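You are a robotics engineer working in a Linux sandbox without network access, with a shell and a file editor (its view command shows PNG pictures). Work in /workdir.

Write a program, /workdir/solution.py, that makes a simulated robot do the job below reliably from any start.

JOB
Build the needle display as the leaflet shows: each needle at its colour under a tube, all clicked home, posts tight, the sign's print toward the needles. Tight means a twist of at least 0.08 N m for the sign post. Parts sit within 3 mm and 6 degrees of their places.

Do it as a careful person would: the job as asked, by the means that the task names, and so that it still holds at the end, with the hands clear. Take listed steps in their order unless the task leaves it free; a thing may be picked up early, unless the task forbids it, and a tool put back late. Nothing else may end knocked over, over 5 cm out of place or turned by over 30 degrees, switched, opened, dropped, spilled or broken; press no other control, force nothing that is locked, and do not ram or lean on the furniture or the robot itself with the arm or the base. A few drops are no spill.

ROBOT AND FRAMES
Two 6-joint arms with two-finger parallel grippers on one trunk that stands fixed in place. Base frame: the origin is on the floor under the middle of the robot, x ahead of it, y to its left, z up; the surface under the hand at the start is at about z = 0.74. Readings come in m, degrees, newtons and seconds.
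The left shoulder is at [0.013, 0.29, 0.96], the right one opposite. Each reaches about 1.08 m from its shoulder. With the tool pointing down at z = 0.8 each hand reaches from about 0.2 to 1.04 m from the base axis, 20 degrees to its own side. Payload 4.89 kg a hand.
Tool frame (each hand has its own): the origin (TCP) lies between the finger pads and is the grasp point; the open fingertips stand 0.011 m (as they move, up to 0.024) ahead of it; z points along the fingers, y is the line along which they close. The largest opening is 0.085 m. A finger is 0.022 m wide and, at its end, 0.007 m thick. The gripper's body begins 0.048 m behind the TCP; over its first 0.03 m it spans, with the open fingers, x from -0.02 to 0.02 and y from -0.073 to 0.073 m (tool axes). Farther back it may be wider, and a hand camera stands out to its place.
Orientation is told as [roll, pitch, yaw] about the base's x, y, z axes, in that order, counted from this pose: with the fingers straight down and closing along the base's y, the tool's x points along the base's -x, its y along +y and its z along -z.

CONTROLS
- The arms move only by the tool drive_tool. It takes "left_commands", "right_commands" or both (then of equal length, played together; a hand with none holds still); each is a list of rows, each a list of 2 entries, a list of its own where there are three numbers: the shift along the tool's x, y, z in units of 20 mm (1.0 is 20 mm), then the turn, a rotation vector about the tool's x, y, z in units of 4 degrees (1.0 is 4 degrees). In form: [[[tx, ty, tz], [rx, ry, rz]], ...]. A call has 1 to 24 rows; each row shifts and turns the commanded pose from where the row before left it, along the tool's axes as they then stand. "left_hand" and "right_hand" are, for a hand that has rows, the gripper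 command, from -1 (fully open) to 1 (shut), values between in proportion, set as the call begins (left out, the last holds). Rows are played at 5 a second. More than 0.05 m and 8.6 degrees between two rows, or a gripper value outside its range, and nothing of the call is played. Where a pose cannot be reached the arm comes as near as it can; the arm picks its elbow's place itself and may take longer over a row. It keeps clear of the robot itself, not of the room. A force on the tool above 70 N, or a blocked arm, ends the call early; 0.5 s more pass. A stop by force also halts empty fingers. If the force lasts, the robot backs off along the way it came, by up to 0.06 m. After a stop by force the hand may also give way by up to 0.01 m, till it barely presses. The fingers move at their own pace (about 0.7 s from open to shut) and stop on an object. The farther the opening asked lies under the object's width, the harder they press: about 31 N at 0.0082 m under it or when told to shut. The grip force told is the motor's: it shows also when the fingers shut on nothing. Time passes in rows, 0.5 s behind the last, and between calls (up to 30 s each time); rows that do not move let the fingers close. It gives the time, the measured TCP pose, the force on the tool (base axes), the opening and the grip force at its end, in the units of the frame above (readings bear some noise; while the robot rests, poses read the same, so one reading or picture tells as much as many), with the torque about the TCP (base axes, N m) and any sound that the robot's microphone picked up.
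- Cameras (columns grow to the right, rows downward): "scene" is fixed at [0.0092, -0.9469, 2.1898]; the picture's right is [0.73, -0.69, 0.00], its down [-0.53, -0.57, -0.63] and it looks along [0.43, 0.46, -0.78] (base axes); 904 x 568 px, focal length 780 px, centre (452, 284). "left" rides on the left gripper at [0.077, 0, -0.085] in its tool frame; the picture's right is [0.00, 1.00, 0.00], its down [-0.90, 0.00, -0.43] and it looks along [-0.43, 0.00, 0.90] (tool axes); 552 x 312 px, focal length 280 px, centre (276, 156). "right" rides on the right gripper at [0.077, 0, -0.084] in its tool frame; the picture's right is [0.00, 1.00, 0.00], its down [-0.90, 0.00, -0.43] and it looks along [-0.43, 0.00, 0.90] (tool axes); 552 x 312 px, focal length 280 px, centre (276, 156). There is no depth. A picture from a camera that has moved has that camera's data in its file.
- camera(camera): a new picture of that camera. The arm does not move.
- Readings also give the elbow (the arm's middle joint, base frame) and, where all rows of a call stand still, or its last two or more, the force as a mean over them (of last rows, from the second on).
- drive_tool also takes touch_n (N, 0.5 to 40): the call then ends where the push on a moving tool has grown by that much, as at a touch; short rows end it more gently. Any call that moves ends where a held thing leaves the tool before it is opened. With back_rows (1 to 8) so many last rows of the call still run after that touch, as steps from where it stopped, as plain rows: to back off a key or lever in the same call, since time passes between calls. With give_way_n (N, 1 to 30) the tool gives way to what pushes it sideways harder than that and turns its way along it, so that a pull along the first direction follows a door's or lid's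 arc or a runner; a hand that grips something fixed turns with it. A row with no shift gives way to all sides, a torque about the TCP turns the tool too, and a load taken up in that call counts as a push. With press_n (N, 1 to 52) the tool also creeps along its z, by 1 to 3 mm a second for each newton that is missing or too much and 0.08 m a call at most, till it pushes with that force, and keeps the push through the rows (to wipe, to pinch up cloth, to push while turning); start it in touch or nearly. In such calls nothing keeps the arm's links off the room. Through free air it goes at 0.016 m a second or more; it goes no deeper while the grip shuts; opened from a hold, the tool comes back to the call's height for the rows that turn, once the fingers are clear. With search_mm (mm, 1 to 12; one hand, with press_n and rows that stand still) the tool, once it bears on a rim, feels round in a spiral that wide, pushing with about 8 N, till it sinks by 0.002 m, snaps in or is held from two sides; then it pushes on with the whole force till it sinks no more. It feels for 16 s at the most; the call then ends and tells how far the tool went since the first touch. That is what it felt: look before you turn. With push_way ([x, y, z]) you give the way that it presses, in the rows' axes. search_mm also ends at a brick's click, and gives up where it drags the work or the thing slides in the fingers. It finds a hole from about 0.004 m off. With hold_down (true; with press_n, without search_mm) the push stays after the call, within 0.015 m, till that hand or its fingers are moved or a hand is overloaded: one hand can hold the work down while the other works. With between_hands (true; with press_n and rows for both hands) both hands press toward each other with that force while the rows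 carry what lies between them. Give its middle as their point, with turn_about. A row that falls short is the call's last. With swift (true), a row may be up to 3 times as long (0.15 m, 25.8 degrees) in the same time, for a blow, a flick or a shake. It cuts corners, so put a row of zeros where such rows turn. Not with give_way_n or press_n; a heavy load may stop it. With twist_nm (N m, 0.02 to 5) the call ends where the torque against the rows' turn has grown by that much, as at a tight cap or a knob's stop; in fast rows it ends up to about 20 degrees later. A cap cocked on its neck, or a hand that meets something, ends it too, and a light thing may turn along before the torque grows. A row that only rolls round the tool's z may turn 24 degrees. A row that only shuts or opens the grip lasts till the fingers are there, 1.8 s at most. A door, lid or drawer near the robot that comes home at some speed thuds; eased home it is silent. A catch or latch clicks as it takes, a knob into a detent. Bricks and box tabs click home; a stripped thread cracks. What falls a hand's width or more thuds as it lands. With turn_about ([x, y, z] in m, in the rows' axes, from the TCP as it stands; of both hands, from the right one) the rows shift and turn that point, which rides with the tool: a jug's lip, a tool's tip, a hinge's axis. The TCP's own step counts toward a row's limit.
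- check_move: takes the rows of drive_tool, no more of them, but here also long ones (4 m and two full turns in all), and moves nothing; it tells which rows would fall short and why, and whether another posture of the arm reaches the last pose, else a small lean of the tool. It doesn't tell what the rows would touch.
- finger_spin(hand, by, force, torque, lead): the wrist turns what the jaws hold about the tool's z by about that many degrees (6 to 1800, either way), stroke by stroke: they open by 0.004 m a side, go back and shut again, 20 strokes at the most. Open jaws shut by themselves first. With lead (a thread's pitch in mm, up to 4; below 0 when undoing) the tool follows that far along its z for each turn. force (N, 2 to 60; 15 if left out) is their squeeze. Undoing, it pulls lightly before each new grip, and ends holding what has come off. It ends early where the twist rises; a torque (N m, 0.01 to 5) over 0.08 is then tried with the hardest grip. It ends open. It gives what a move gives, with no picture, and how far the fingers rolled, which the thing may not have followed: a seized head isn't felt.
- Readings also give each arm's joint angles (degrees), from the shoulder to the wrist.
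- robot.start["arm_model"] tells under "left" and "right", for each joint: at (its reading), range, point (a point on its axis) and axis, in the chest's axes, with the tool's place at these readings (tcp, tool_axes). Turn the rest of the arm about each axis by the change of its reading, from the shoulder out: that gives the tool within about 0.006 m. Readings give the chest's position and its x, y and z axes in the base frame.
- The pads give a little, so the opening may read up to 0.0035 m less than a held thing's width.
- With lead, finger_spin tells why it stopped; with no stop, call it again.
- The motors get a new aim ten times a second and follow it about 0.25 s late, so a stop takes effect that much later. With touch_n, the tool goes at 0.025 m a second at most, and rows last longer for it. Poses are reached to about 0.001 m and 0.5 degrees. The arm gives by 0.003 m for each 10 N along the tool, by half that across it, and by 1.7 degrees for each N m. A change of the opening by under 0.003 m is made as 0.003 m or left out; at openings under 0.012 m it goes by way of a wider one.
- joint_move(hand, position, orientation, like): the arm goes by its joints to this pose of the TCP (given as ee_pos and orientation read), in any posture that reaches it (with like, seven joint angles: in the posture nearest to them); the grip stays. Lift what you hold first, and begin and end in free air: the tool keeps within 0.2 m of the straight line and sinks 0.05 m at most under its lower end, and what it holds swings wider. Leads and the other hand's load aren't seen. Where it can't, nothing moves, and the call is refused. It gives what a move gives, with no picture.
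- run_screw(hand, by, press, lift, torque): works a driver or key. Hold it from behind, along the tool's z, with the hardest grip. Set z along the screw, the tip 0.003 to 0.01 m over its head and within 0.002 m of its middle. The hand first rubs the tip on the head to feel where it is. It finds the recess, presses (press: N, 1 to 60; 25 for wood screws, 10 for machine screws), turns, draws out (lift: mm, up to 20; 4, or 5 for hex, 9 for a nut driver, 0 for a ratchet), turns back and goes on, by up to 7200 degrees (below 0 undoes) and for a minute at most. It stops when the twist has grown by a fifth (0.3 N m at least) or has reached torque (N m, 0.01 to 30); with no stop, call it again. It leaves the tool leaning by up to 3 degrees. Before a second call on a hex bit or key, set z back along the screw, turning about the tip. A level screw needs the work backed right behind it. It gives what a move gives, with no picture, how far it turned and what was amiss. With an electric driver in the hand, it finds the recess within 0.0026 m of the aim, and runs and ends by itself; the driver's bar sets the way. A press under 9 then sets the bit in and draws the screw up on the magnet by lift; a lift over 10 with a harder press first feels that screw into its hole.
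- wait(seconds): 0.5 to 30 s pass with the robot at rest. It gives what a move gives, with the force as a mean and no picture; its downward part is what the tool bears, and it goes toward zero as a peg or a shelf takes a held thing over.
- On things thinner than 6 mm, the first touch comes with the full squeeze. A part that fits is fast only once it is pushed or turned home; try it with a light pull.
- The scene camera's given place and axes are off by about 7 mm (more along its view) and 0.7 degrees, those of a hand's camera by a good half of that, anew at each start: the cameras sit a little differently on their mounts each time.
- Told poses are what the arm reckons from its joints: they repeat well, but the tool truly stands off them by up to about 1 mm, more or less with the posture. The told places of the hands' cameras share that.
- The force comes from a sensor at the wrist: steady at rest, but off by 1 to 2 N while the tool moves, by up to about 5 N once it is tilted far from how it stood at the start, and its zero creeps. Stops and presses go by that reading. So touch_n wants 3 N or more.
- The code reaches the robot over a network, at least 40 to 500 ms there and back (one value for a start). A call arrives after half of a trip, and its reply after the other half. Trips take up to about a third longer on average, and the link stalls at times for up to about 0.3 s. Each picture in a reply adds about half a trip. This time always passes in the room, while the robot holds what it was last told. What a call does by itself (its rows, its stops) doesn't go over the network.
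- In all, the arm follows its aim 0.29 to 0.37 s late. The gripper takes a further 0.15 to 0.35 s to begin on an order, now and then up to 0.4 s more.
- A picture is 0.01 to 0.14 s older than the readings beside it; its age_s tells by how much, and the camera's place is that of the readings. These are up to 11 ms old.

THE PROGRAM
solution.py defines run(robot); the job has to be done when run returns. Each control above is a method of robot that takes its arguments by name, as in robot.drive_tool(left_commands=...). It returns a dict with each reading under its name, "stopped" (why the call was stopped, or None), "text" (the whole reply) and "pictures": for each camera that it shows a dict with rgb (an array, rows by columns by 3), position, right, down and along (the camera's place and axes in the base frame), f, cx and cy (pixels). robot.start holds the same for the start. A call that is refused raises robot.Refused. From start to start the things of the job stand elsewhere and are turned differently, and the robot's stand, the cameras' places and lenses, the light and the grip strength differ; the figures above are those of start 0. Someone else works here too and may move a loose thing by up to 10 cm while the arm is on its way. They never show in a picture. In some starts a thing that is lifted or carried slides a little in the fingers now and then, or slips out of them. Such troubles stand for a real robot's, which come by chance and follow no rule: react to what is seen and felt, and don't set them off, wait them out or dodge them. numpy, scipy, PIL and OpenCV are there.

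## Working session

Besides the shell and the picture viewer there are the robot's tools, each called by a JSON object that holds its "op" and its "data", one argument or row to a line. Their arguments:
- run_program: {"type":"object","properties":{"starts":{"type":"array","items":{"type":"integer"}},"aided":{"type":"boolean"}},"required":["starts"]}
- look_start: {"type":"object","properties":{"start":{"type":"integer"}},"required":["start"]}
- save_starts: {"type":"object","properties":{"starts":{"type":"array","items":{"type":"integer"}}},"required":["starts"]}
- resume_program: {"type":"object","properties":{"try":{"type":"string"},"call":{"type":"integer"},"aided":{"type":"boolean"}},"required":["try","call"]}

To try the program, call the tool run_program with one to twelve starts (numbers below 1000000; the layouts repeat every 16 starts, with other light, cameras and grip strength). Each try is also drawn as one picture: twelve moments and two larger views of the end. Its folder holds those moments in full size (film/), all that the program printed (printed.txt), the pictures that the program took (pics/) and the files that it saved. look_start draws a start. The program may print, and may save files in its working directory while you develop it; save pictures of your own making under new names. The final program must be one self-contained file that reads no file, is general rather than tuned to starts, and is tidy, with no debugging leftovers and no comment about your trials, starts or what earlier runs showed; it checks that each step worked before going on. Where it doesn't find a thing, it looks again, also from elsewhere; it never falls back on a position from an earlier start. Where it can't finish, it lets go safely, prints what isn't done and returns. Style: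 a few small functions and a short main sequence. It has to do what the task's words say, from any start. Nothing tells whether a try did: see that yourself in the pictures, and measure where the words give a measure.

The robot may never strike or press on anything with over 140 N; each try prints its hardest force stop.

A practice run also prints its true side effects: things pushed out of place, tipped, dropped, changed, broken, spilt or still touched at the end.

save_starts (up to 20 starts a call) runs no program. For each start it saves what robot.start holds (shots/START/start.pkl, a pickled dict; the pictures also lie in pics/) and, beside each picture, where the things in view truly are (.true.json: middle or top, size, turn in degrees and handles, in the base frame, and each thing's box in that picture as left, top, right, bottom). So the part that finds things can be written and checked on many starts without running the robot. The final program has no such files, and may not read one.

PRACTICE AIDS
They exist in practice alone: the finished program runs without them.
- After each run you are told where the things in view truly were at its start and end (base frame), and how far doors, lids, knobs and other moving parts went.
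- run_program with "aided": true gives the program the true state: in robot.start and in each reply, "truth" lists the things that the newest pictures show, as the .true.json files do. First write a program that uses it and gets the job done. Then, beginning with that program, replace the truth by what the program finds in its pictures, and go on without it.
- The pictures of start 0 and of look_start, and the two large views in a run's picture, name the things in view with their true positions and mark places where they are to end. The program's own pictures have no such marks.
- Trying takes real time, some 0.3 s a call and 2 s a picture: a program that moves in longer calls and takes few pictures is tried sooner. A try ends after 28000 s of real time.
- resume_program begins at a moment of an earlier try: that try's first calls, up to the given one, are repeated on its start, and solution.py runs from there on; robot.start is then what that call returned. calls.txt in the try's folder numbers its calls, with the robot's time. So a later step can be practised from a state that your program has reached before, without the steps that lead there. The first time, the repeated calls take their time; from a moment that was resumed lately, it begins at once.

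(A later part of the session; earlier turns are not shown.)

```bash
cd /workdir && cat src/a_core.py src/b_arm.py src/c_shapes.py src/d_view.py
```

```text
"""Builds the needle display: needles, cover tubes, sign posts and the sign, in the leaflet's order."""
import collections
import itertools
import re

import cv2
import numpy as np
from scipy import ndimage
from scipy.optimize import least_squares
from scipy.spatial.transform import Rotation

# Lengths are in metres, angles in degrees, forces in newtons.
TABLE = 0.74
UP = np.array([0.0, 0.0, 1.0])
DOWN = np.diag([-1.0, 1.0, -1.0, 1.0])      # the tool's pose with the fingers straight down


class Trouble(Exception):
    """A step did not work out."""


# ---------------------------------------------------------------- poses

def unit(v):
    return v / np.linalg.norm(v, axis=-1, keepdims=True)


def grid(*values):
    return np.array(list(itertools.product(*values)))


def shift(*offset):
    pose = np.eye(4)
    pose[:3, 3] = np.ravel(offset)
    return pose


def turn(axes, angles):
    pose = np.eye(4)
    pose[:3, :3] = Rotation.from_euler(axes, angles, degrees=True).as_matrix()
    return pose


def spin(vector):
    pose = np.eye(4)
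    pose[:3, :3] = Rotation.from_rotvec(vector).as_matrix()
    return pose


def along(foot, axis):
    """A frame at foot whose z is axis and whose y is level."""
    x, y, z = unit(np.asarray(axis, float))
    return shift(foot) @ turn('yz', [np.degrees(np.arccos(np.clip(z, -1, 1))), np.degrees(np.arctan2(y, x))])


def apply(pose, points):
    return np.asarray(points) @ pose[:3, :3].T + pose[:3, 3]


def raised(pose, height):
    return shift(0, 0, height) @ pose


def backed(tool, distance):
    """A tool pose drawn up so that the pads stay in their planes."""
    return shift(distance * unit(UP - tool[2, 1] * tool[:3, 1])) @ tool


def inverse(pose):
    return np.linalg.inv(pose)


def apart(a, b):
    """The distance and the angle between two poses."""
    angle = Rotation.from_matrix(a[:3, :3].T @ b[:3, :3]).magnitude()
    return np.linalg.norm(a[:3, 3] - b[:3, 3]), np.degrees(angle)


def near(a, b, distance, angle):
    return np.all(np.less(apart(a, b), (distance, angle)))


def line(a, b, step=0.04, step_angle=8.0):
    """Evenly spaced poses from a (left out) to b."""
    distance, angle = apart(a, b)
    count = max(1, int(np.ceil(max(distance / step, angle / step_angle))))
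    vector = Rotation.from_matrix(a[:3, :3].T @ b[:3, :3]).as_rotvec()
    return [shift((b - a)[:3, 3] * t) @ a @ spin(vector * t) for t in np.arange(1, count + 1) / count]


# ---------------------------------------------------------------- the arms

SHOULDER = np.array([0.06, -0.42, 0.96])    # of the right arm; the left arm is its mirror image
UPPER_ARM, FOREARM, SIDE_STEP, WRIST, HAND = 0.425, 0.392, 0.134, 0.1, 0.242
JOINT_LOW = np.array([-100, -60, 16, -55, 22, -170])
JOINT_HIGH = np.array([100, 105, 155, 200, 158, 170])
FULL_OPENING = 0.0852
YIELD = 0.0006                              # how far the tool gives to a newton


def as_rows(poses):
    """The rows of drive_tool that lead from the first of these poses through the others."""
    steps = [inverse(a) @ b for a, b in zip(poses, poses[1:])]
    return [[list(step[:3, 3] / 0.02), list(Rotation.from_matrix(step[:3, :3]).as_rotvec(degrees=True) / 4)]
            for step in steps]


class Arm:
    """One arm with its gripper and its hand camera."""

    def __init__(self, robot, side, released):
        self.robot, self.side = robot, side
        self.released = released    # for each kind of part, the pose in which it last left a hand
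        self.mirror = np.diag([1.0, 1.0 if side == 'right' else -1.0, 1.0, 1.0])
        self.camera_error, self.grey = np.zeros(6), None
        self.held = None            # the part in the fingers, with its pose in the tool's frame
        self.source = None          # the pose in which that part was found
        self.clicked = False        # whether the last thing heard was a part clicking home
        self.read(robot.start)

    def read(self, reply):
        self.pose = shift(reply[self.side + '_ee_pos']) @ turn('xyz', reply[self.side + '_orientation']) @ DOWN
        self.angles = np.delete(reply[self.side + '_joint angles'], 2)
        self.opening = reply[self.side + '_finger_gap']
        self.force = np.array(reply[self.side + '_wrist_force'])

    def joints(self, pose, slack=0):
        """The joint angles for a tool pose, elbow up; None where it is out of comfortable reach."""
        x, _, z, tcp = (self.mirror @ pose)[:3].T
        centre = tcp - HAND * z - SHOULDER
        pan = np.arctan2(centre[1], centre[0]) - np.arcsin(min(1.0, SIDE_STEP / np.hypot(*centre[:2])))
        out, across = np.array([np.cos(pan), np.sin(pan), 0]), np.array([-np.sin(pan), np.cos(pan), 0])
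        link = unit(np.cross(z, across))
        radius, height = (centre - WRIST * link) @ out, centre[2] - WRIST * link[2]
        bend = np.arccos(np.clip((radius ** 2 + height ** 2 - UPPER_ARM ** 2 - FOREARM ** 2)
                                 / (2 * UPPER_ARM * FOREARM), -1, 1))
        lift = np.arctan2(radius, height) - np.arctan2(FOREARM * np.sin(bend), UPPER_ARM + FOREARM * np.cos(bend))
        angles = np.degrees([pan, lift, bend, lift + bend + np.arctan2(link[2], link @ out),
                             np.arccos(z @ across), np.arctan2(np.cross(x, link) @ z, -link @ x)])
        return angles if np.all((JOINT_LOW - slack < angles) & (angles < JOINT_HIGH + slack)) else None

    def skeleton(self, angles):
        """The tool pose and the chain of points from the elbow to the wrist for these joint angles."""
        pan, lift, bend, pitch, swing, roll = angles
        frames = [shift(SHOULDER) @ turn('yz', [lift, pan]) @ shift(0, 0, UPPER_ARM)]
        frames.append(frames[-1] @ turn('y', bend) @ shift(0, 0, FOREARM))
        frames.append(frames[-1] @ turn('y', -pitch) @ shift(0, SIDE_STEP, 0))
        frames.append(frames[-1] @ shift(WRIST, 0, 0))
        tool = frames[-1] @ turn('x', 90 - swing) @ DOWN @ turn('z', roll) @ shift(0, 0, HAND)
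        return self.mirror @ tool @ self.mirror, np.array([(self.mirror @ f)[:3, 3] for f in frames])

    def drive(self, poses, opening=None, **options):
        """Plays a path of tool poses; tells if it was stopped on the way."""
        if opening is not None:
            options[self.side + '_hand'] = float(np.clip(1 - 2 * opening / FULL_OPENING, -1, 1))
        for first in range(0, len(poses), 24):
            rows = as_rows([self.pose] + poses[first:first + 24])
            reply = self.robot.drive_tool(**{self.side + '_commands': rows}, **options)
            self.read(reply)
            for sound in re.findall('snap|pop', reply['text']):
                self.clicked = sound == 'snap'
            if self.held and 'left the tool' in reply['text']:
                self.grip(0)
            if self.held and self.opening < 0.0012:
                self.part_gone()
                raise Trouble('a part slipped out of the fingers')
            if reply['stopped']:
                return True
        return False

    def move(self, pose, step=0.04, **options):
        return self.drive(line(self.pose, pose, step), **options)

    def settle(self, pose):
        """Moves to a pose and corrects what the joints fall short."""
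        for _ in range(4):
            self.move(pose, 0.015)
            if near(self.pose, pose, 0.0005, 0.4):
                break
        if not near(self.pose, pose, 0.003, 2):
            raise Trouble('the arm does not get to its place')

    def relax(self, unloaded):
        """Gives way until the wrist feels about what it felt in free air."""
        for _ in range(3):
            if np.linalg.norm(self.force - unloaded) > 4:
                self.move(shift(0.8 * YIELD * (self.force - unloaded)) @ self.pose)

    def part_gone(self):
        self.released[self.held.kind], self.held = self.pose @ self.held.pose, None

    def grip(self, opening):
        self.drive([self.pose], opening)

    def look(self):
        return View(self.robot.camera(camera=self.side)['pictures'][self.side], self)


# ---------------------------------------------------------------- shapes

def rim(bottom, top, *half):
    """Points along a prism's edges, each with its stretch of edge and the normals of its two faces."""
    if len(half) == 1:
        angles = np.linspace(0, 2 * np.pi, 16, endpoint=False)
        ring = 1.01 * half[0] * np.stack([np.cos(angles), np.sin(angles), 0 * angles], 1)
    else:
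        ring = np.array([[1, -1, 0], [1, 1, 0], [-1, 1, 0], [-1, -1, 0]]) * [*half, 0]
    faces, rows = unit(np.cross(np.roll(ring, -1, 0) - ring, UP)), []
    spacing = max(0.005, max(half) / 20)
    for corner, following, face, before in zip(ring, np.roll(ring, -1, 0), faces, np.roll(faces, 1, 0)):
        for a, b, other in ((corner + bottom * UP, corner + top * UP, before),
                            (corner + bottom * UP, following + bottom * UP, -UP),
                            (corner + top * UP, following + top * UP, UP)):
            count = int(np.ceil(np.linalg.norm(b - a) / spacing))
            rows += [[a + (b - a) * (i + 0.5) / count, (b - a) / count, face, other] for i in range(count)]
    return np.array(rows).transpose(1, 0, 2)


class Shape:
    """Prisms stacked along z, each (paint, bottom, top, radius) or (paint, bottom, top, half x, half y).

    The first is the one that is easiest to see; its middle is the shape's anchor.
    """

    def __init__(self, *pieces):
        self.pieces = pieces
        self.paint, bottom, top, *half = pieces[0]
        self.anchor, self.half_length, self.radius = (bottom + top) / 2, (top - bottom) / 2, min(half)
        self.length = max(top for _, _, top, *_ in pieces)
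        rims = [(paint, rim(*size)) for paint, *size in pieces]
        self.rims = [(paint, edges[:, self.distance(1.001 * edges[0]) > -1e-5]) for paint, edges in rims]
        self.points = np.concatenate([edges[0] for _, edges in self.rims])

    def distance(self, points):
        """How far points, given in the shape's frame, are from it; negative inside."""
        nearest = np.inf
        for _, bottom, top, *half in self.pieces:
            flat = np.hypot(points[..., :1], points[..., 1:2]) if len(half) == 1 else np.abs(points[..., :2])
            gaps = np.concatenate([flat - half, np.abs(points[..., 2:] - (bottom + top) / 2) - (top - bottom) / 2], -1)
            nearest = np.minimum(nearest, np.linalg.norm(np.maximum(gaps, 0), axis=-1) + np.minimum(gaps.max(-1), 0))
        return nearest


COLOURS = ['white', 'pink', 'yellow', 'green', 'blue', 'purple', 'orange']
SHAPES = {colour: Shape((colour, 0, 0.023, 0.006), ('shaft', 0.026, 0.054, 0.0014)) for colour in COLOURS}
SHAPES['tube'] = Shape(('red', 0.0655, 0.075, 0.0122), ('glass', 0, 0.0655, 0.011))
SHAPES['post'] = Shape(('steel', 0.01, 0.104, 0.008), (None, 0, 0.12, 0.003))
SHAPES['lying post'] = Shape(('sheen', 0.01, 0.104, 0.008), (None, 0, 0.12, 0.003))
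SHAPES['sign'] = Shape(('red', 0, 0.034, 0.01, 0.172))
SHAPES['rack'] = Shape(('board', 0, 0.012, 0.09, 0.05))
SHAPES['post board'] = Shape(('board', 0, 0.012, 0.055, 0.025))
SHAPES['studs'] = Shape((None, 0, 0.019, 0.078, 0.038))
SHAPES['peg'] = Shape((None, 0, 0.006, 0.002))
SHAPES['leaflet'] = Shape((None, 0, 0.3, 0.02, 0.215))
LEAST_SCORE = {'board': 0.25, 'tube': 0.36, 'post': 0.42, 'lying post': 0.19, 'sign': 0.42,
               **dict.fromkeys(COLOURS, 0.2)}


class Thing:
    """Something on the table; a needle's kind is its colour."""

    def __init__(self, kind, pose, shape=None, score=0.0):
        self.kind, self.pose, self.score = kind, pose, score
        self.look = 'lying post' if kind == 'post' and not self.standing else kind
        self.shape = shape or SHAPES[self.look]

    @property
    def anchor(self):
        return apply(self.pose, self.shape.anchor * UP)

    @property
    def standing(self):
        return self.pose[2, 2] > 0.95

    @property
    def rolls(self):
        return not self.standing and self.kind != 'sign'

    @property
    def on_table(self):
        return self.outline[:, 2].max() < TABLE + 2 * self.shape.radius + 0.003

    @property
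    def spins(self):
        """The turns about its own z that make no difference to its seat."""
        return [0] if self.kind == 'sign' else range(0, 360, 15)

    @property
    def outline(self):
        return apply(self.pose, self.shape.points)

    @property
    def clarity(self):
        """How clearly it was seen; over 1 it counts as found."""
        return self.score / LEAST_SCORE[self.look]

    def distance(self, points):
        return self.shape.distance((points - self.pose[:3, 3]) @ self.pose[:3, :3])


def tip_reach(opening):
    """How far the fingertips stand ahead of the TCP."""
    return np.sqrt(0.057 ** 2 - (opening / 2 - 0.005) ** 2) - 0.034


def finger_points(opening):
    """Points on the surface of the finger on the tool's +y side."""
    profile = np.array([[0, -0.038], [0, 0], [0.007, 0], [0.0135, -0.006], [0.0135, -0.028], [0.03, -0.047]])
    profile = profile + [opening / 2, tip_reach(opening)]
    return np.array([[x, *(a + (b - a) * t)] for a, b in zip(profile, profile[1:])
                     for t in np.linspace(0, 1, int(np.linalg.norm(b - a) / 0.006) + 2)[1:]
                     for x in np.linspace(-0.011, 0.011, 4)])


def hand_spheres(opening):
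    """Spheres (x, y, z, radius) in the tool's frame that together cover the gripper and its camera."""
    knuckle = [opening / 2 + 0.021, tip_reach(opening) - 0.055]
    side = [[*point, 0] for point in finger_points(opening)]
    side += [[x, y, z, 0.012] for y, z in np.linspace(knuckle, [0.058, -0.075], 5) for x in (-0.007, 0.007)]
    side += [[0, 0.025, -0.072, 0.024]]
    middle = [[0, 0, -0.072, 0.024], [0.081, 0, -0.1, 0.024], [0.05, 0, -0.11, 0.02],
              [-0.043, 0, -0.095, 0.024], [-0.043, 0, -0.115, 0.024]]
    middle += [[0, 0, z, 0.044] for z in np.arange(-0.11, -0.26, -0.03)]
    return np.concatenate([side, np.array(side) * [1, -1, 1, 1], middle])


# ---------------------------------------------------------------- pictures

# A tint is (red - green, blue - green, lightness) in logarithms, counted from the table's grey.
PAINTS = {'pink': (0.52, 0.25), 'yellow': (0.17, -1.3), 'green': (-0.86, -0.53), 'blue': (-0.69, 0.61),
          'purple': (0.49, 0.82), 'orange': (0.67, -0.82), 'red': (1.1, 0.08), 'board': (-0.24, 0.36),
          'glass': (-0.09, 0.035), 'steel': (-0.02, 0.07, -0.3), 'white': (0.03, 0, 0.38)}
SHEEN = (0.01, 0.06, -0.01)     # of a lying post, with the lightness counted at 7 in 100


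def likeness(tints, tint):
    """About 1 for this tint, 0 for the table, and less for what differs even more."""
    tint = np.float32(tint)
    return 1 - np.log2(1 + np.linalg.norm(tints[..., :len(tint)] - tint, axis=-1) / np.linalg.norm(tint))


def median(image, size):
    """An image with values of about -3 to 1, without the details of under half this size."""
    levels = np.uint8(np.nan_to_num(60 * image + 190).clip(0, 255))
    return (cv2.medianBlur(levels, size) - np.float32(190)) / 60 + 0 * image


def paint_map(tints, paint):
    """A paint's likeness all over a picture. A needle's shaft shows as a thin line, dark or bright."""
    if paint == 'shaft':
        return np.minimum(2 * np.abs(tints[..., 2] - median(tints[..., 2], 15)), 1)
    if paint == 'sheen':
        return (3 * median(likeness(tints * [1, 1, 0.07], SHEEN), 7) - 0.3).clip(0, 1)
    return likeness(tints, PAINTS[paint])


class View:
    """A picture with its camera's geometry, corrected by what the arm has learnt about its camera."""

    def __init__(self, picture, arm):
        self.rgb = picture['rgb'].astype(np.float32)
        if arm.grey is None:
            pixels = self.rgb.reshape(-1, 3)
            arm.grey = np.median(pixels[np.argsort(pixels.sum(1))[len(pixels) * 6 // 10:-len(pixels) // 8]], 0)
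        self.rgb /= arm.grey
        red, green, blue = np.log(cv2.GaussianBlur(self.rgb, (0, 0), 0.7) + 0.04).transpose(2, 0, 1)
        self.tint = np.stack([red - green, blue - green, (red + green + blue) / 3], -1)
        table = (np.abs(self.tint) < [0.06, 0.06, 0.4]).all(-1)
        self.tint -= np.median(self.tint[table], 0) if table.mean() > 0.1 else 0
        self.focal, self.middle = picture['f'], np.array([picture['cx'], picture['cy']])
        self.told = shift(picture['position'])
        self.told[:3, :3] = Rotation.from_matrix(
            np.stack([picture['right'], picture['down'], picture['along']], 1)).as_matrix()
        self.correct(arm.camera_error)
        finger = np.concatenate([finger_points(arm.opening), [[0.02, 0.07, -0.055], [0.02, 0.01, -0.055]]])
        for side in (1, -1):
            self.hide(apply(arm.pose, finger * [1, side, 1]), 10)

    def hide(self, points, border):
        """Blanks the part of the picture that these points span."""
        outline, hidden = cv2.convexHull(np.int32(self.pixels(points))), np.zeros(self.rgb.shape[:2], np.uint8)
        cv2.polylines(cv2.fillPoly(hidden, [outline], 1), [outline], True, 1, border)
        self.tint[hidden > 0], self.maps = np.nan, {}

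    def correct(self, error):
        self.pose = self.told @ shift(error[:3]) @ spin(error[3:])
        self.eye = self.pose[:3, 3]

    def pixels(self, points):
        local = (np.asarray(points) - self.eye) @ self.pose[:3, :3]
        return local[..., :2] / np.maximum(local[..., 2:], 1e-3) * self.focal + self.middle

    def at_height(self, pixels, z):
        rays = (np.asarray(pixels, float) - self.middle) / self.focal @ self.pose[:3, :2].T + self.pose[:3, 2]
        return self.eye + rays * (z - self.eye[2]) / np.minimum(rays[..., 2:], -1e-3)

    def sample(self, image, points):
        """The image's values where these points show; nan outside it."""
        pixels = self.pixels(points)
        return ndimage.map_coordinates(image, [pixels[..., 1], pixels[..., 0]], order=1, cval=np.nan)

    def shows(self, points):
        return np.isfinite(self.sample(self.tint[..., 0], np.atleast_2d(points)))

    def likeness(self, paint):
        if paint not in self.maps:
            self.maps = dict(list(self.maps.items())[-2:])
            self.maps[paint] = paint_map(self.tint, paint)
        return self.maps[paint]


def contrast(view, paint, edges, poses, inside, outside):
    """For each pose, the summed contrast across a prism's outline, and the length of outline in view."""
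    points, stretch, face, other = edges
    eyes = np.einsum('nji,nj->ni', poses[:, :3, :3], view.eye - poses[:, :3, 3])
    facing = [(points * normal).sum(1) - eyes @ normal.T for normal in (face, other)]
    pose, edge = np.nonzero(facing[0] * facing[1] < 0)
    rays = points[edge] - eyes[pose]
    outward, pixel = np.cross(stretch[edge], rays), np.linalg.norm(rays, axis=1, keepdims=True) / view.focal
    length = np.linalg.norm(outward, axis=1) / pixel[:, 0] ** 2 / view.focal
    outward = unit(outward * np.sign((outward * (face + other)[edge]).sum(1, keepdims=True)))
    steps = np.array([-np.maximum(inside, 1.4 * pixel), np.maximum(outside, 1.4 * pixel)]) * outward
    inner, outer = view.sample(view.likeness(paint),
                               (poses[pose, :3, :3] @ (rays + steps)[..., None])[..., 0] + view.eye)
    value = np.tanh(2 * (inner - outer))
    seen = np.isfinite(value)
    return [np.bincount(pose[seen], w[seen], len(poses)) for w in (value * length, length)]


def scores(shape, poses, views, slack=0.0):
    """How well the shape shows in the views within slack of each of these poses: 0 not at all, 1 perfectly."""
    poses, parts = np.asarray(poses), []
    for (paint, edges), (_, _, _, *half) in zip(shape.rims, shape.pieces):
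        if paint:
            total, length = sum((contrast(view, paint, edges, poses, min(slack, *half), slack) for view in views),
                                np.zeros((2, len(poses))))
            parts.append(total / (length + 20))
    sunk = TABLE - 0.0015 - (poses[:, 2, :3] @ shape.points.T).min(1) - poses[:, 2, 3]
    return np.mean(parts, 0) - 30 * sunk.clip(0)


def refine(thing, views, spread, rounds=14):
    """Fits a thing's pose to the views, searching about spread (x, y, z, three turns) far; gives its score."""
    random, scatter = np.random.default_rng(0), np.eye(6)
    for level in range(rounds):
        steps = random.multivariate_normal(np.zeros(6), scatter, 16)
        steps = np.concatenate([steps, -steps])
        fits = scores(thing.shape, nudged(thing, steps * spread), views, 1.5 * spread[0] * 0.8 ** level)
        best = steps[np.argsort(fits)[-7:]]
        thing.pose = nudged(thing, best.mean(0, keepdims=True) * spread)[0]
        scatter = 0.55 * scatter + 0.35 * best.T @ best / len(best)
    thing.score = scores(thing.shape, [thing.pose], views)[0]
    return thing.score


def nudged(thing, steps):
    """The thing's poses after small shifts, and turns about its anchor."""
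    poses, turns = np.tile(thing.pose, (len(steps), 1, 1)), Rotation.from_rotvec(steps[:, 3:], True).as_matrix()
    poses[:, :3, :3] = turns @ thing.pose[:3, :3]
    poses[:, :3, 3] = thing.anchor + steps[:, :3] + turns @ (thing.pose[:3, 3] - thing.anchor)
    return poses


def gap_to(things, points):
    return np.min([np.full(points.shape[:-1], np.inf)] + [thing.distance(points) for thing in things], 0)


def spots(views, paint, radius, decoys):
    """The places where several views show a patch of this paint that is not on a decoy, the clearest first."""
    patches, found = [], []
    for view in views:
        size = 0.6 * radius * view.focal / (view.eye[2] - TABLE)
        image = np.nan_to_num(view.likeness(paint)).clip(-0.5, 1)
        patch = cv2.GaussianBlur(image, (0, 0), size) - cv2.GaussianBlur(image, (0, 0), 2.5 * size)
        patches.append(patch + 0 * view.tint[..., 0])
    for view, patch in zip(views, patches):
        peaks = np.argwhere((patch > 0.06) & (patch == ndimage.maximum_filter(np.nan_to_num(patch), 7)))
        peaks = peaks[np.argsort(-patch[tuple(peaks.T)])]
        rays = view.at_height(peaks[:, None, ::-1], TABLE + np.arange(0.004, 0.25, 0.002)[:, None])
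        rays = rays[gap_to(decoys, rays).min(1) > 0.002][:40, :48]
        values = np.array([other.sample(image, rays) for other, image in zip(views, patches)])
        strengths = (np.nansum(values, 0) - np.nan_to_num(values).max(0)) / np.isfinite(values).sum(0).clip(2)
        found += [(strength.max(), ray[strength.argmax()]) for strength, ray in zip(strengths, rays)]
    places = np.zeros((0, 3))
    for strength, point in sorted(found, key=lambda spot: -spot[0]):
        if strength > 0.03 and np.all(np.linalg.norm(places - point, axis=1) > 1.3 * radius):
            places = np.vstack([places, point])
    return places
```

```bash
cd /workdir && cat src/e_base.py src/f_find.py
```

```text
# ---------------------------------------------------------------- the base

# The base's frame lies on its top, in the middle of the row of labels; x points to the collars.
BASE_TOP = TABLE + 0.025
LABELS = {colour: np.array([0.0, 0.042 * (3 - i), 0.0]) for i, colour in enumerate(COLOURS)}
LABEL_HALF = np.array([0.017, 0.007])
LABEL_CORNERS = grid((-0.008, 0.008), (-0.018, 0.018), [0])
COLLAR_X, HOLE_X, HOLE_Y = 0.023, 0.0645, 0.158
SHAPES['base'] = Shape((None, -0.025, 0, 0.046, 0.175))
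SHAPES['collar'] = Shape((None, 0, 0.007, 0.0098), (None, 0.007, 0.016, 0.0021))
COLLARS = {colour: shift(LABELS[colour] + [COLLAR_X, 0, 0]) for colour in COLOURS}

# The kind and the pose on the base of each part, in the order in which they go on.
SEATS = {**{colour + ' needle': (colour, COLLARS[colour] @ shift(0, 0, 0.007)) for colour in COLOURS[::-1]},
         **{colour + ' tube': ('tube', COLLARS[colour]) for colour in COLOURS},
         'left post': ('post', shift(HOLE_X, HOLE_Y, -0.006)), 'right post': ('post', shift(HOLE_X, -HOLE_Y, -0.006)),
         'sign': ('sign', shift(HOLE_X, 0, 0.094))}


def label_middle(view, middle, angle, colour):
    """The pixel of a label's middle, from the places of its four edges."""
    axes = turn('z', angle)[:3, :2].T
    channel, steps = view.rgb[..., colour.argmax()], np.linspace(0.003, -0.003, 25)
    for k in (0, 1):
        edges = []
        for sign in (1, -1):
            points = (middle + sign * (LABEL_HALF[k] + steps)[:, None, None] * axes[k]
                      + np.linspace(-0.75, 0.75, 21)[:, None] * LABEL_HALF[1 - k] * axes[1 - k])
            profile = view.sample(channel, points).mean(1)
            profile -= (colour.max() + profile[:4].mean()) / 2
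            i = np.argmax(profile > 0)
            if i == 0:
                return None
            edges.append(np.interp(0, profile[i - 1:i + 1], steps[i - 1:i + 1]))
        middle = middle + axes[k] * (edges[0] - edges[1]) / 2
    return view.pixels(middle)


def label_candidates(view):
    """The colours and middle pixels of all patches that have a label's size."""
    vivid, found = 2 * view.rgb.max(2) - view.rgb.min(2), []
    for level in (1.15, 0.95, 0.75, 1.35, 0.6):
        for outline in cv2.findContours(np.uint8(vivid > level), cv2.RETR_LIST, cv2.CHAIN_APPROX_NONE)[0]:
            if len(outline) < 30:
                continue
            flat = np.float32(view.at_height(outline[:, 0], BASE_TOP)[:, :2] * 1000)
            (x, y), (long, short), angle = cv2.minAreaRect(flat)
            if long < short:
                long, short, angle = short, long, angle + 90
            if 30 < long < 38 and 11 < short < 17 and cv2.contourArea(flat) > 0.78 * long * short:
                inside = cv2.fillPoly(np.zeros(vivid.shape, np.uint8), [outline], 1) > 0
                tint = np.median(view.tint[inside], 0)[:2]
                if np.isnan(tint).any():
                    continue
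                colour = max(COLOURS, key=lambda name: 0.15 if name == 'white' else tint @ unit(PAINTS[name]))
                pixel = label_middle(view, np.array([x / 1000, y / 1000, BASE_TOP]), angle,
                                     np.median(view.rgb[inside], 0))
                if pixel is not None and all(np.linalg.norm(pixel - other) > 5 for _, other in found):
                    found.append((colour, pixel))
    return found


def rough_base(view, labels):
    """The base's frame from two or more labels of one view."""
    names = sorted(labels, key=COLOURS.index)
    places = view.at_height([labels[name] for name in names], BASE_TOP)
    x, y, _ = places[0] - places[-1]
    heading = turn('z', np.degrees(np.arctan2(-x, y)))
    return shift(np.mean(places - apply(heading, [LABELS[name] for name in names]), 0)) @ heading


def labels_in_place(view, candidates, base, within):
    return {colour: pixel for colour, pixel in candidates
            if np.linalg.norm(view.at_height(pixel, BASE_TOP) - apply(base, LABELS[colour])) < within}


def find_labels(view):
    """The pixels of the base's labels by colour: the largest set of candidates that fits the row."""
    candidates, best = label_candidates(view), {}
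    for pair in map(dict, itertools.combinations(candidates, 2)):
        if len(pair) == 2:
            best = max(best, labels_in_place(view, candidates, rough_base(view, pair), 0.008), key=len)
    return best if len(best) > 2 else {}


def calibrate(views):
    """The camera's mounting error and the base's frame that explain the labels in all views."""
    sightings = [(view, labels) for view, labels in ((v, find_labels(v)) for v in views) if labels]
    if len(sightings) < 3:
        raise Trouble('the labels on the base are not in view')
    rough = rough_base(*max(sightings, key=lambda s: len(s[1])))

    def misfit(x):
        base, errors = rough @ shift(x[6:9]) @ spin(x[9] * UP), [x[:3] / 0.04, x[3:6] / 0.08, x[8:9] / 0.004]
        for view, labels in sightings:
            view.correct(x[:6])
            errors += [view.pixels(apply(base, LABELS[name])) - pixel for name, pixel in labels.items()]
        return np.concatenate(errors)

    fit = least_squares(misfit, np.zeros(10), x_scale=0.01, loss='soft_l1', f_scale=0.4)
    if np.abs(fit.fun).mean() > 0.4:
        raise Trouble('the views of the base do not agree')
    return fit.x[:6], rough @ shift(fit.x[6:9]) @ spin(fit.x[9] * UP)


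# ---------------------------------------------------------------- finding the things

CELL = 0.0025
GRID = np.stack([*np.mgrid[0.45:1.2:CELL, -0.8:0.8:CELL], np.full((300, 640), TABLE + 0.012)], -1)
AIMS = np.array([turn('yz', [90, yaw]) for yaw in range(0, 360, 5)])


def best_views(views, point, count=4):
    near = sorted((view for view in views if view.shows(point)), key=lambda view: np.linalg.norm(view.eye - point))
    return near[:count]


def foot_heights(kind):
    """The heights at which a needle, tube or post can stand: on the table, on the base and on its board."""
    return np.array([TABLE, BASE_TOP, TABLE + (0.005 if kind == 'post' else 0.012)])


def levelled(rod, views):
    """A lying rod fitted as if it lay level on the nearest surface."""
    heights = np.array([TABLE, TABLE + 0.012, BASE_TOP]) + rod.shape.radius
    anchor = [*rod.anchor[:2], heights[np.abs(heights - rod.anchor[2] + 0.001).argmin()]]
    level = Thing(rod.kind, along(anchor, rod.pose[:3, 2] * [1, 1, 0]) @ shift(-rod.shape.anchor * UP))
    refine(level, views, [0.001, 0.001, 0, 0, 0, 1.5], 8)
    return level


def thread_first(post, views):
    """Turns a lying post end for end if its darker stub, which is the thread, is not at its foot."""
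    stubs = post.anchor + np.outer([-1, 1], np.linspace(0.049, 0.056, 8))[..., None] * post.pose[:3, 2]
    votes = [max(0, 0.6 - abs(unit(view.eye - post.anchor) @ post.pose[:3, 2]))
             * np.diff(view.sample(view.tint[..., 2], stubs).mean(1)) for view in views]
    if np.nansum(votes) < 0:
        post.pose = along(2 * post.anchor - post.pose[:3, 3], -post.pose[:3, 2])


def slide(thing, views, axis, reach, slack):
    """Moves a thing along one of its axes to where it fits the views best."""
    poses = [thing.pose @ shift(step * np.eye(3)[axis]) for step in np.arange(-reach, reach + 1e-6, slack)]
    fits = scores(thing.shape, poses, views, slack)
    thing.pose, thing.score = poses[fits.argmax()], fits.max()


def fit_rod(rod, views):
    """Fits the pose of a needle, tube or post; one that stands keeps its height."""
    refine(rod, views, [0.002, 0.002, 0, 0, 0, 0] if rod.standing else [0.002] * 3 + [5] * 3)
    if not rod.standing:
        level = levelled(rod, views)
        if near(level.pose, rod.pose, 0.008, 4.5) or rod.kind != 'tube' and level.score > 0.75 * rod.score:
            rod.pose, rod.score = level.pose, level.score
    if rod.kind == 'post' and rod.on_table:
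        thread_first(rod, views)
    rod.pose = along(rod.pose[:3, 3], rod.pose[:3, 2])
    return rod


def guesses_at(kind, spot, views):
    """The likeliest ways for a needle, tube or post to stand or lie with its anchor near a spot."""
    shape, views = Thing(kind, AIMS[0]).shape, best_views(views, spot, 3)
    guesses = [along([*spot[:2], height], UP) for height in foot_heights(kind)
               if abs(height + shape.anchor - spot[2]) < shape.half_length + 0.006]
    if spot[2] < TABLE + 0.055:
        aims = shift(spot) @ AIMS @ shift(-shape.anchor * UP)
        fits = scores(shape, aims, views, 0.004)
        peaks = np.flatnonzero(fits == ndimage.maximum_filter(fits, 9, mode='wrap'))
        guesses += list(aims[peaks[np.argsort(-fits[peaks])[:2]]])
    rods = [Thing(kind, pose) for pose in guesses]
    for rod in rods:
        slide(rod, views, 2, 0 if rod.standing else shape.half_length, 0.003)
    return rods


def guesses_on(kind, board, views):
    """The likeliest places for a needle, tube or post to stand on a board."""
    shape, views, rods = SHAPES[kind], best_views(views, board.anchor), []
    feet = GRID[board.distance(GRID - 0.006 * UP) < -0.005] * [1, 1, 0] + foot_heights(kind)[-1] * UP
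    alike = sum(np.nan_to_num(view.sample(view.likeness(shape.paint), feet + shape.anchor * UP)) for view in views)
    poses = np.array([shift(foot) for foot in feet[np.argsort(-alike)[:200]]])
    for fit, pose in sorted(zip(scores(shape, poses, views, 0.003), poses), key=lambda guess: -guess[0]):
        if all(np.linalg.norm(rod.pose - pose) > 0.02 for rod in rods):
            rods.append(Thing(kind, pose, score=fit))
    return rods


def right_colour(rod, views):
    tints = [[view.sample(view.tint[..., k], rod.anchor[None])[0] for k in range(2)]
             for view in best_views(views, rod.anchor)]
    tint = np.median(tints or [[0, 0]], 0)
    return rod.kind == min(COLOURS + ['red', 'board'], key=lambda name: np.linalg.norm(tint - PAINTS[name][:2]))


def aimed_anew(rod, views):
    """A level rod with its anchor in the same place, that points where the views suggest."""
    aims = shift(rod.anchor) @ AIMS @ shift(-rod.shape.anchor * UP)
    return fit_rod(Thing(rod.kind, aims[scores(rod.shape, aims, views, 0.002).argmax()]), views)


def plausible(rod, others):
    """Whether a rod rests on something, and runs into nothing."""
    others = [thing for thing in others if thing.kind != 'leaflet']
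    spine = apply(rod.pose, np.linspace(0.01, rod.shape.length - 0.005, 12)[:, None] * UP)
    return (min(gap_to(others, rod.outline).min(), rod.outline[:, 2].min() - TABLE) < 0.005
            and gap_to([thing for thing in others if thing.kind != 'studs'], spine).min() > 0.25 * rod.shape.radius)


def rank(rod):
    """Sorts the likeliest first; few false finds stand upright on a board."""
    return -rod.score * (1.5 if rod.standing and rod.kind != 'tube' and rod.pose[2, 3] > TABLE + 0.002 else 1)


def find_rods(views, kind, count, others):
    """Up to so many things of a kind that the views show, and that don't run into the others."""
    shape, found = Thing(kind, AIMS[0]).shape, []
    places = spots(views, shape.paint, shape.radius, [thing for thing in others if thing.kind in ('leaflet', 'sign')])
    places = places[gap_to([thing for thing in others if thing.kind != 'studs'], places) > 0.003]
    guesses = [rod for spot in places[:2 * count + 8] for rod in guesses_at(kind, spot, views)]
    guesses += [rod for board in others if board.kind == 'board' for rod in guesses_on(kind, board, views)]
    rods = [fit_rod(rod, best_views(views, rod.anchor))
            for rod in sorted(guesses, key=rank)[:3 * count + 4] if rod.clarity > 0.33]
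    if kind in COLOURS:
        rods = [rod for rod in rods if right_colour(rod, views)]
        rods += [aimed_anew(rod, best_views(views, rod.anchor)) for rod in rods if not rod.standing]
    for rod in sorted(rods, key=rank):
        if rod.clarity > 1 and plausible(rod, others + found):
            found.append(rod)
    return found[:count]


def find_on_seats(views, kind, seats):
    """Parts of a kind that stand loose on these seats."""
    rods = [Thing(kind, seat) for seat in seats]
    for rod in rods:
        slide(rod, best_views(views, rod.anchor), 2, 0 if kind == 'post' else 0.008, 0.001)
    return [rod for rod in rods if rod.clarity > 0.5 and fit_rod(rod, best_views(views, rod.anchor)).clarity > 1]


def from_above(views):
    """The mean tint that the views show at each place of the table; nan where fewer than two show it."""
    total, count = np.zeros(GRID.shape), np.zeros(GRID.shape)
    for view in views:
        near = np.linalg.norm(GRID - view.eye, axis=-1) < 0.55
        tint = np.stack([view.sample(view.tint[..., k], GRID[near]) for k in range(3)], -1)
        total[near] += np.nan_to_num(tint)
        count[near] += np.isfinite(tint)
    return total / np.where(count < 2, np.nan, count)


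def patches(plan, paint, least_area):
    """The places that make up each large patch of a paint in the view from above."""
    labels, count = ndimage.label(ndimage.binary_opening(paint_map(plan, paint) > 0.4))
    found = [GRID[labels == k + 1] for k in range(count)]
    return [np.float32(places[:, :2]) for places in found if len(places) * CELL ** 2 > least_area]


def find_boards(plan, views):
    """The racks, with their studs, and the small board that holds the posts."""
    boards = []
    for places in patches(plan, 'board', 0.003):
        middle, size, angle = cv2.minAreaRect(places)
        pose = shift(*middle, TABLE) @ turn('z', angle + 90 * (size[0] < size[1]))
        board = Thing('board', pose, SHAPES['rack' if min(size) > 0.075 else 'post board'])
        nearest = best_views(views, board.anchor)
        slide(board, nearest, 0, 0.04, 0.004)
        if refine(board, nearest, [0.002, 0.002, 0, 0, 0, 1]) > LEAST_SCORE['board']:
            boards += [board, Thing('studs', board.pose)] if board.shape is SHAPES['rack'] else [board]
    return boards


def fit_sign(sign, views, released):
    """Fits the sign's pose; the print tells its front, and it can't have changed ends since it left a hand."""
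    for scale in (1, 0.5, 0.2):
        refine(sign, views, scale * np.array([0.003, 0.003, 0, 0, 0, 0.8]))
        slide(sign, views, 1, scale * 0.05, scale * 0.002)
    front, back = np.nan_to_num([print_share(sign, side, views) for side in (-1, 1)], nan=0.45)
    if back > front:
        sign.pose = sign.pose @ turn('z', 180)
    if sign.pose[:3, 1] @ released.get('sign', sign.pose)[:3, 1] < 0:
        sign.pose = sign.pose @ shift(sign.shape.length * UP) @ turn('x', 180)
    return sign


def find_sign(plan, views, released):
    """The sign, on its edge or its face, on the table or a rack, as a list of one or none."""
    found, stances = [], (np.eye(4), shift(-0.017, 0, 0.01) @ turn('y', 90))
    for places, height, stance in itertools.product(patches(plan, 'red', 0.003), (TABLE, TABLE + 0.012), stances):
        dx, dy, x, y = cv2.fitLine(places, cv2.DIST_L1, 0, 1e-5, 1e-4)[:, 0]
        sign = Thing('sign', shift(x, y, height) @ turn('z', np.degrees(np.arctan2(-dx, dy))) @ stance)
        found.append(fit_sign(sign, best_views(views, sign.anchor, 6), released))
    return [sign for sign in sorted(found, key=lambda sign: -sign.score)[:1] if sign.clarity > 1]


def print_share(sign, side, views):
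    """The share of a face of the sign that is not red; nan if no view faces it."""
    points = apply(sign.pose, grid([0.01 * side], np.arange(-0.12, 0.12, 0.002), (0.014, 0.017, 0.02)))
    facing = [view for view in views if side * unit(view.eye - sign.anchor) @ sign.pose[:3, 0] > 0.25]
    values = np.concatenate([[np.nan]] + [view.sample(view.likeness('red'), points) for view in facing])
    return np.mean(values[np.isfinite(values)] < 0.35) if np.isfinite(values).sum() > 150 else np.nan


def find_leaflet(plan):
    """The leaflet, from its lower edge: the longest straight step from grey to white."""
    paper, best = (plan[..., 2] + 3 * plan[..., 0]).clip(-0.1), (0,)
    paper = np.float32(np.where(plan[..., 2] > -0.3, paper, np.nan))
    for yaw in range(-40, 41):
        matrix = cv2.getRotationMatrix2D((320, 220), -yaw, 1)
        turned = cv2.warpAffine(paper, matrix, paper.shape[::-1], borderValue=np.nan)
        step = np.nan_to_num(np.roll(turned, -3, 0) - np.roll(turned, 3, 0)).clip(-0.2, 0.2)
        edge = cv2.blur(step, (int(0.42 / CELL), 1), borderType=cv2.BORDER_CONSTANT)
        row, column = np.unravel_index(edge.argmax(), edge.shape)
        best = max(best, (edge.max(), yaw, *cv2.invertAffineTransform(matrix) @ [column, row, 1]))
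    _, yaw, column, row = best
    foot = shift(*GRID[0, 0, :2] + CELL * np.array([row, column]), TABLE) @ turn('z', yaw)
    return Thing('leaflet', foot @ turn('y', 18) @ shift(0.02, 0, 0))
```

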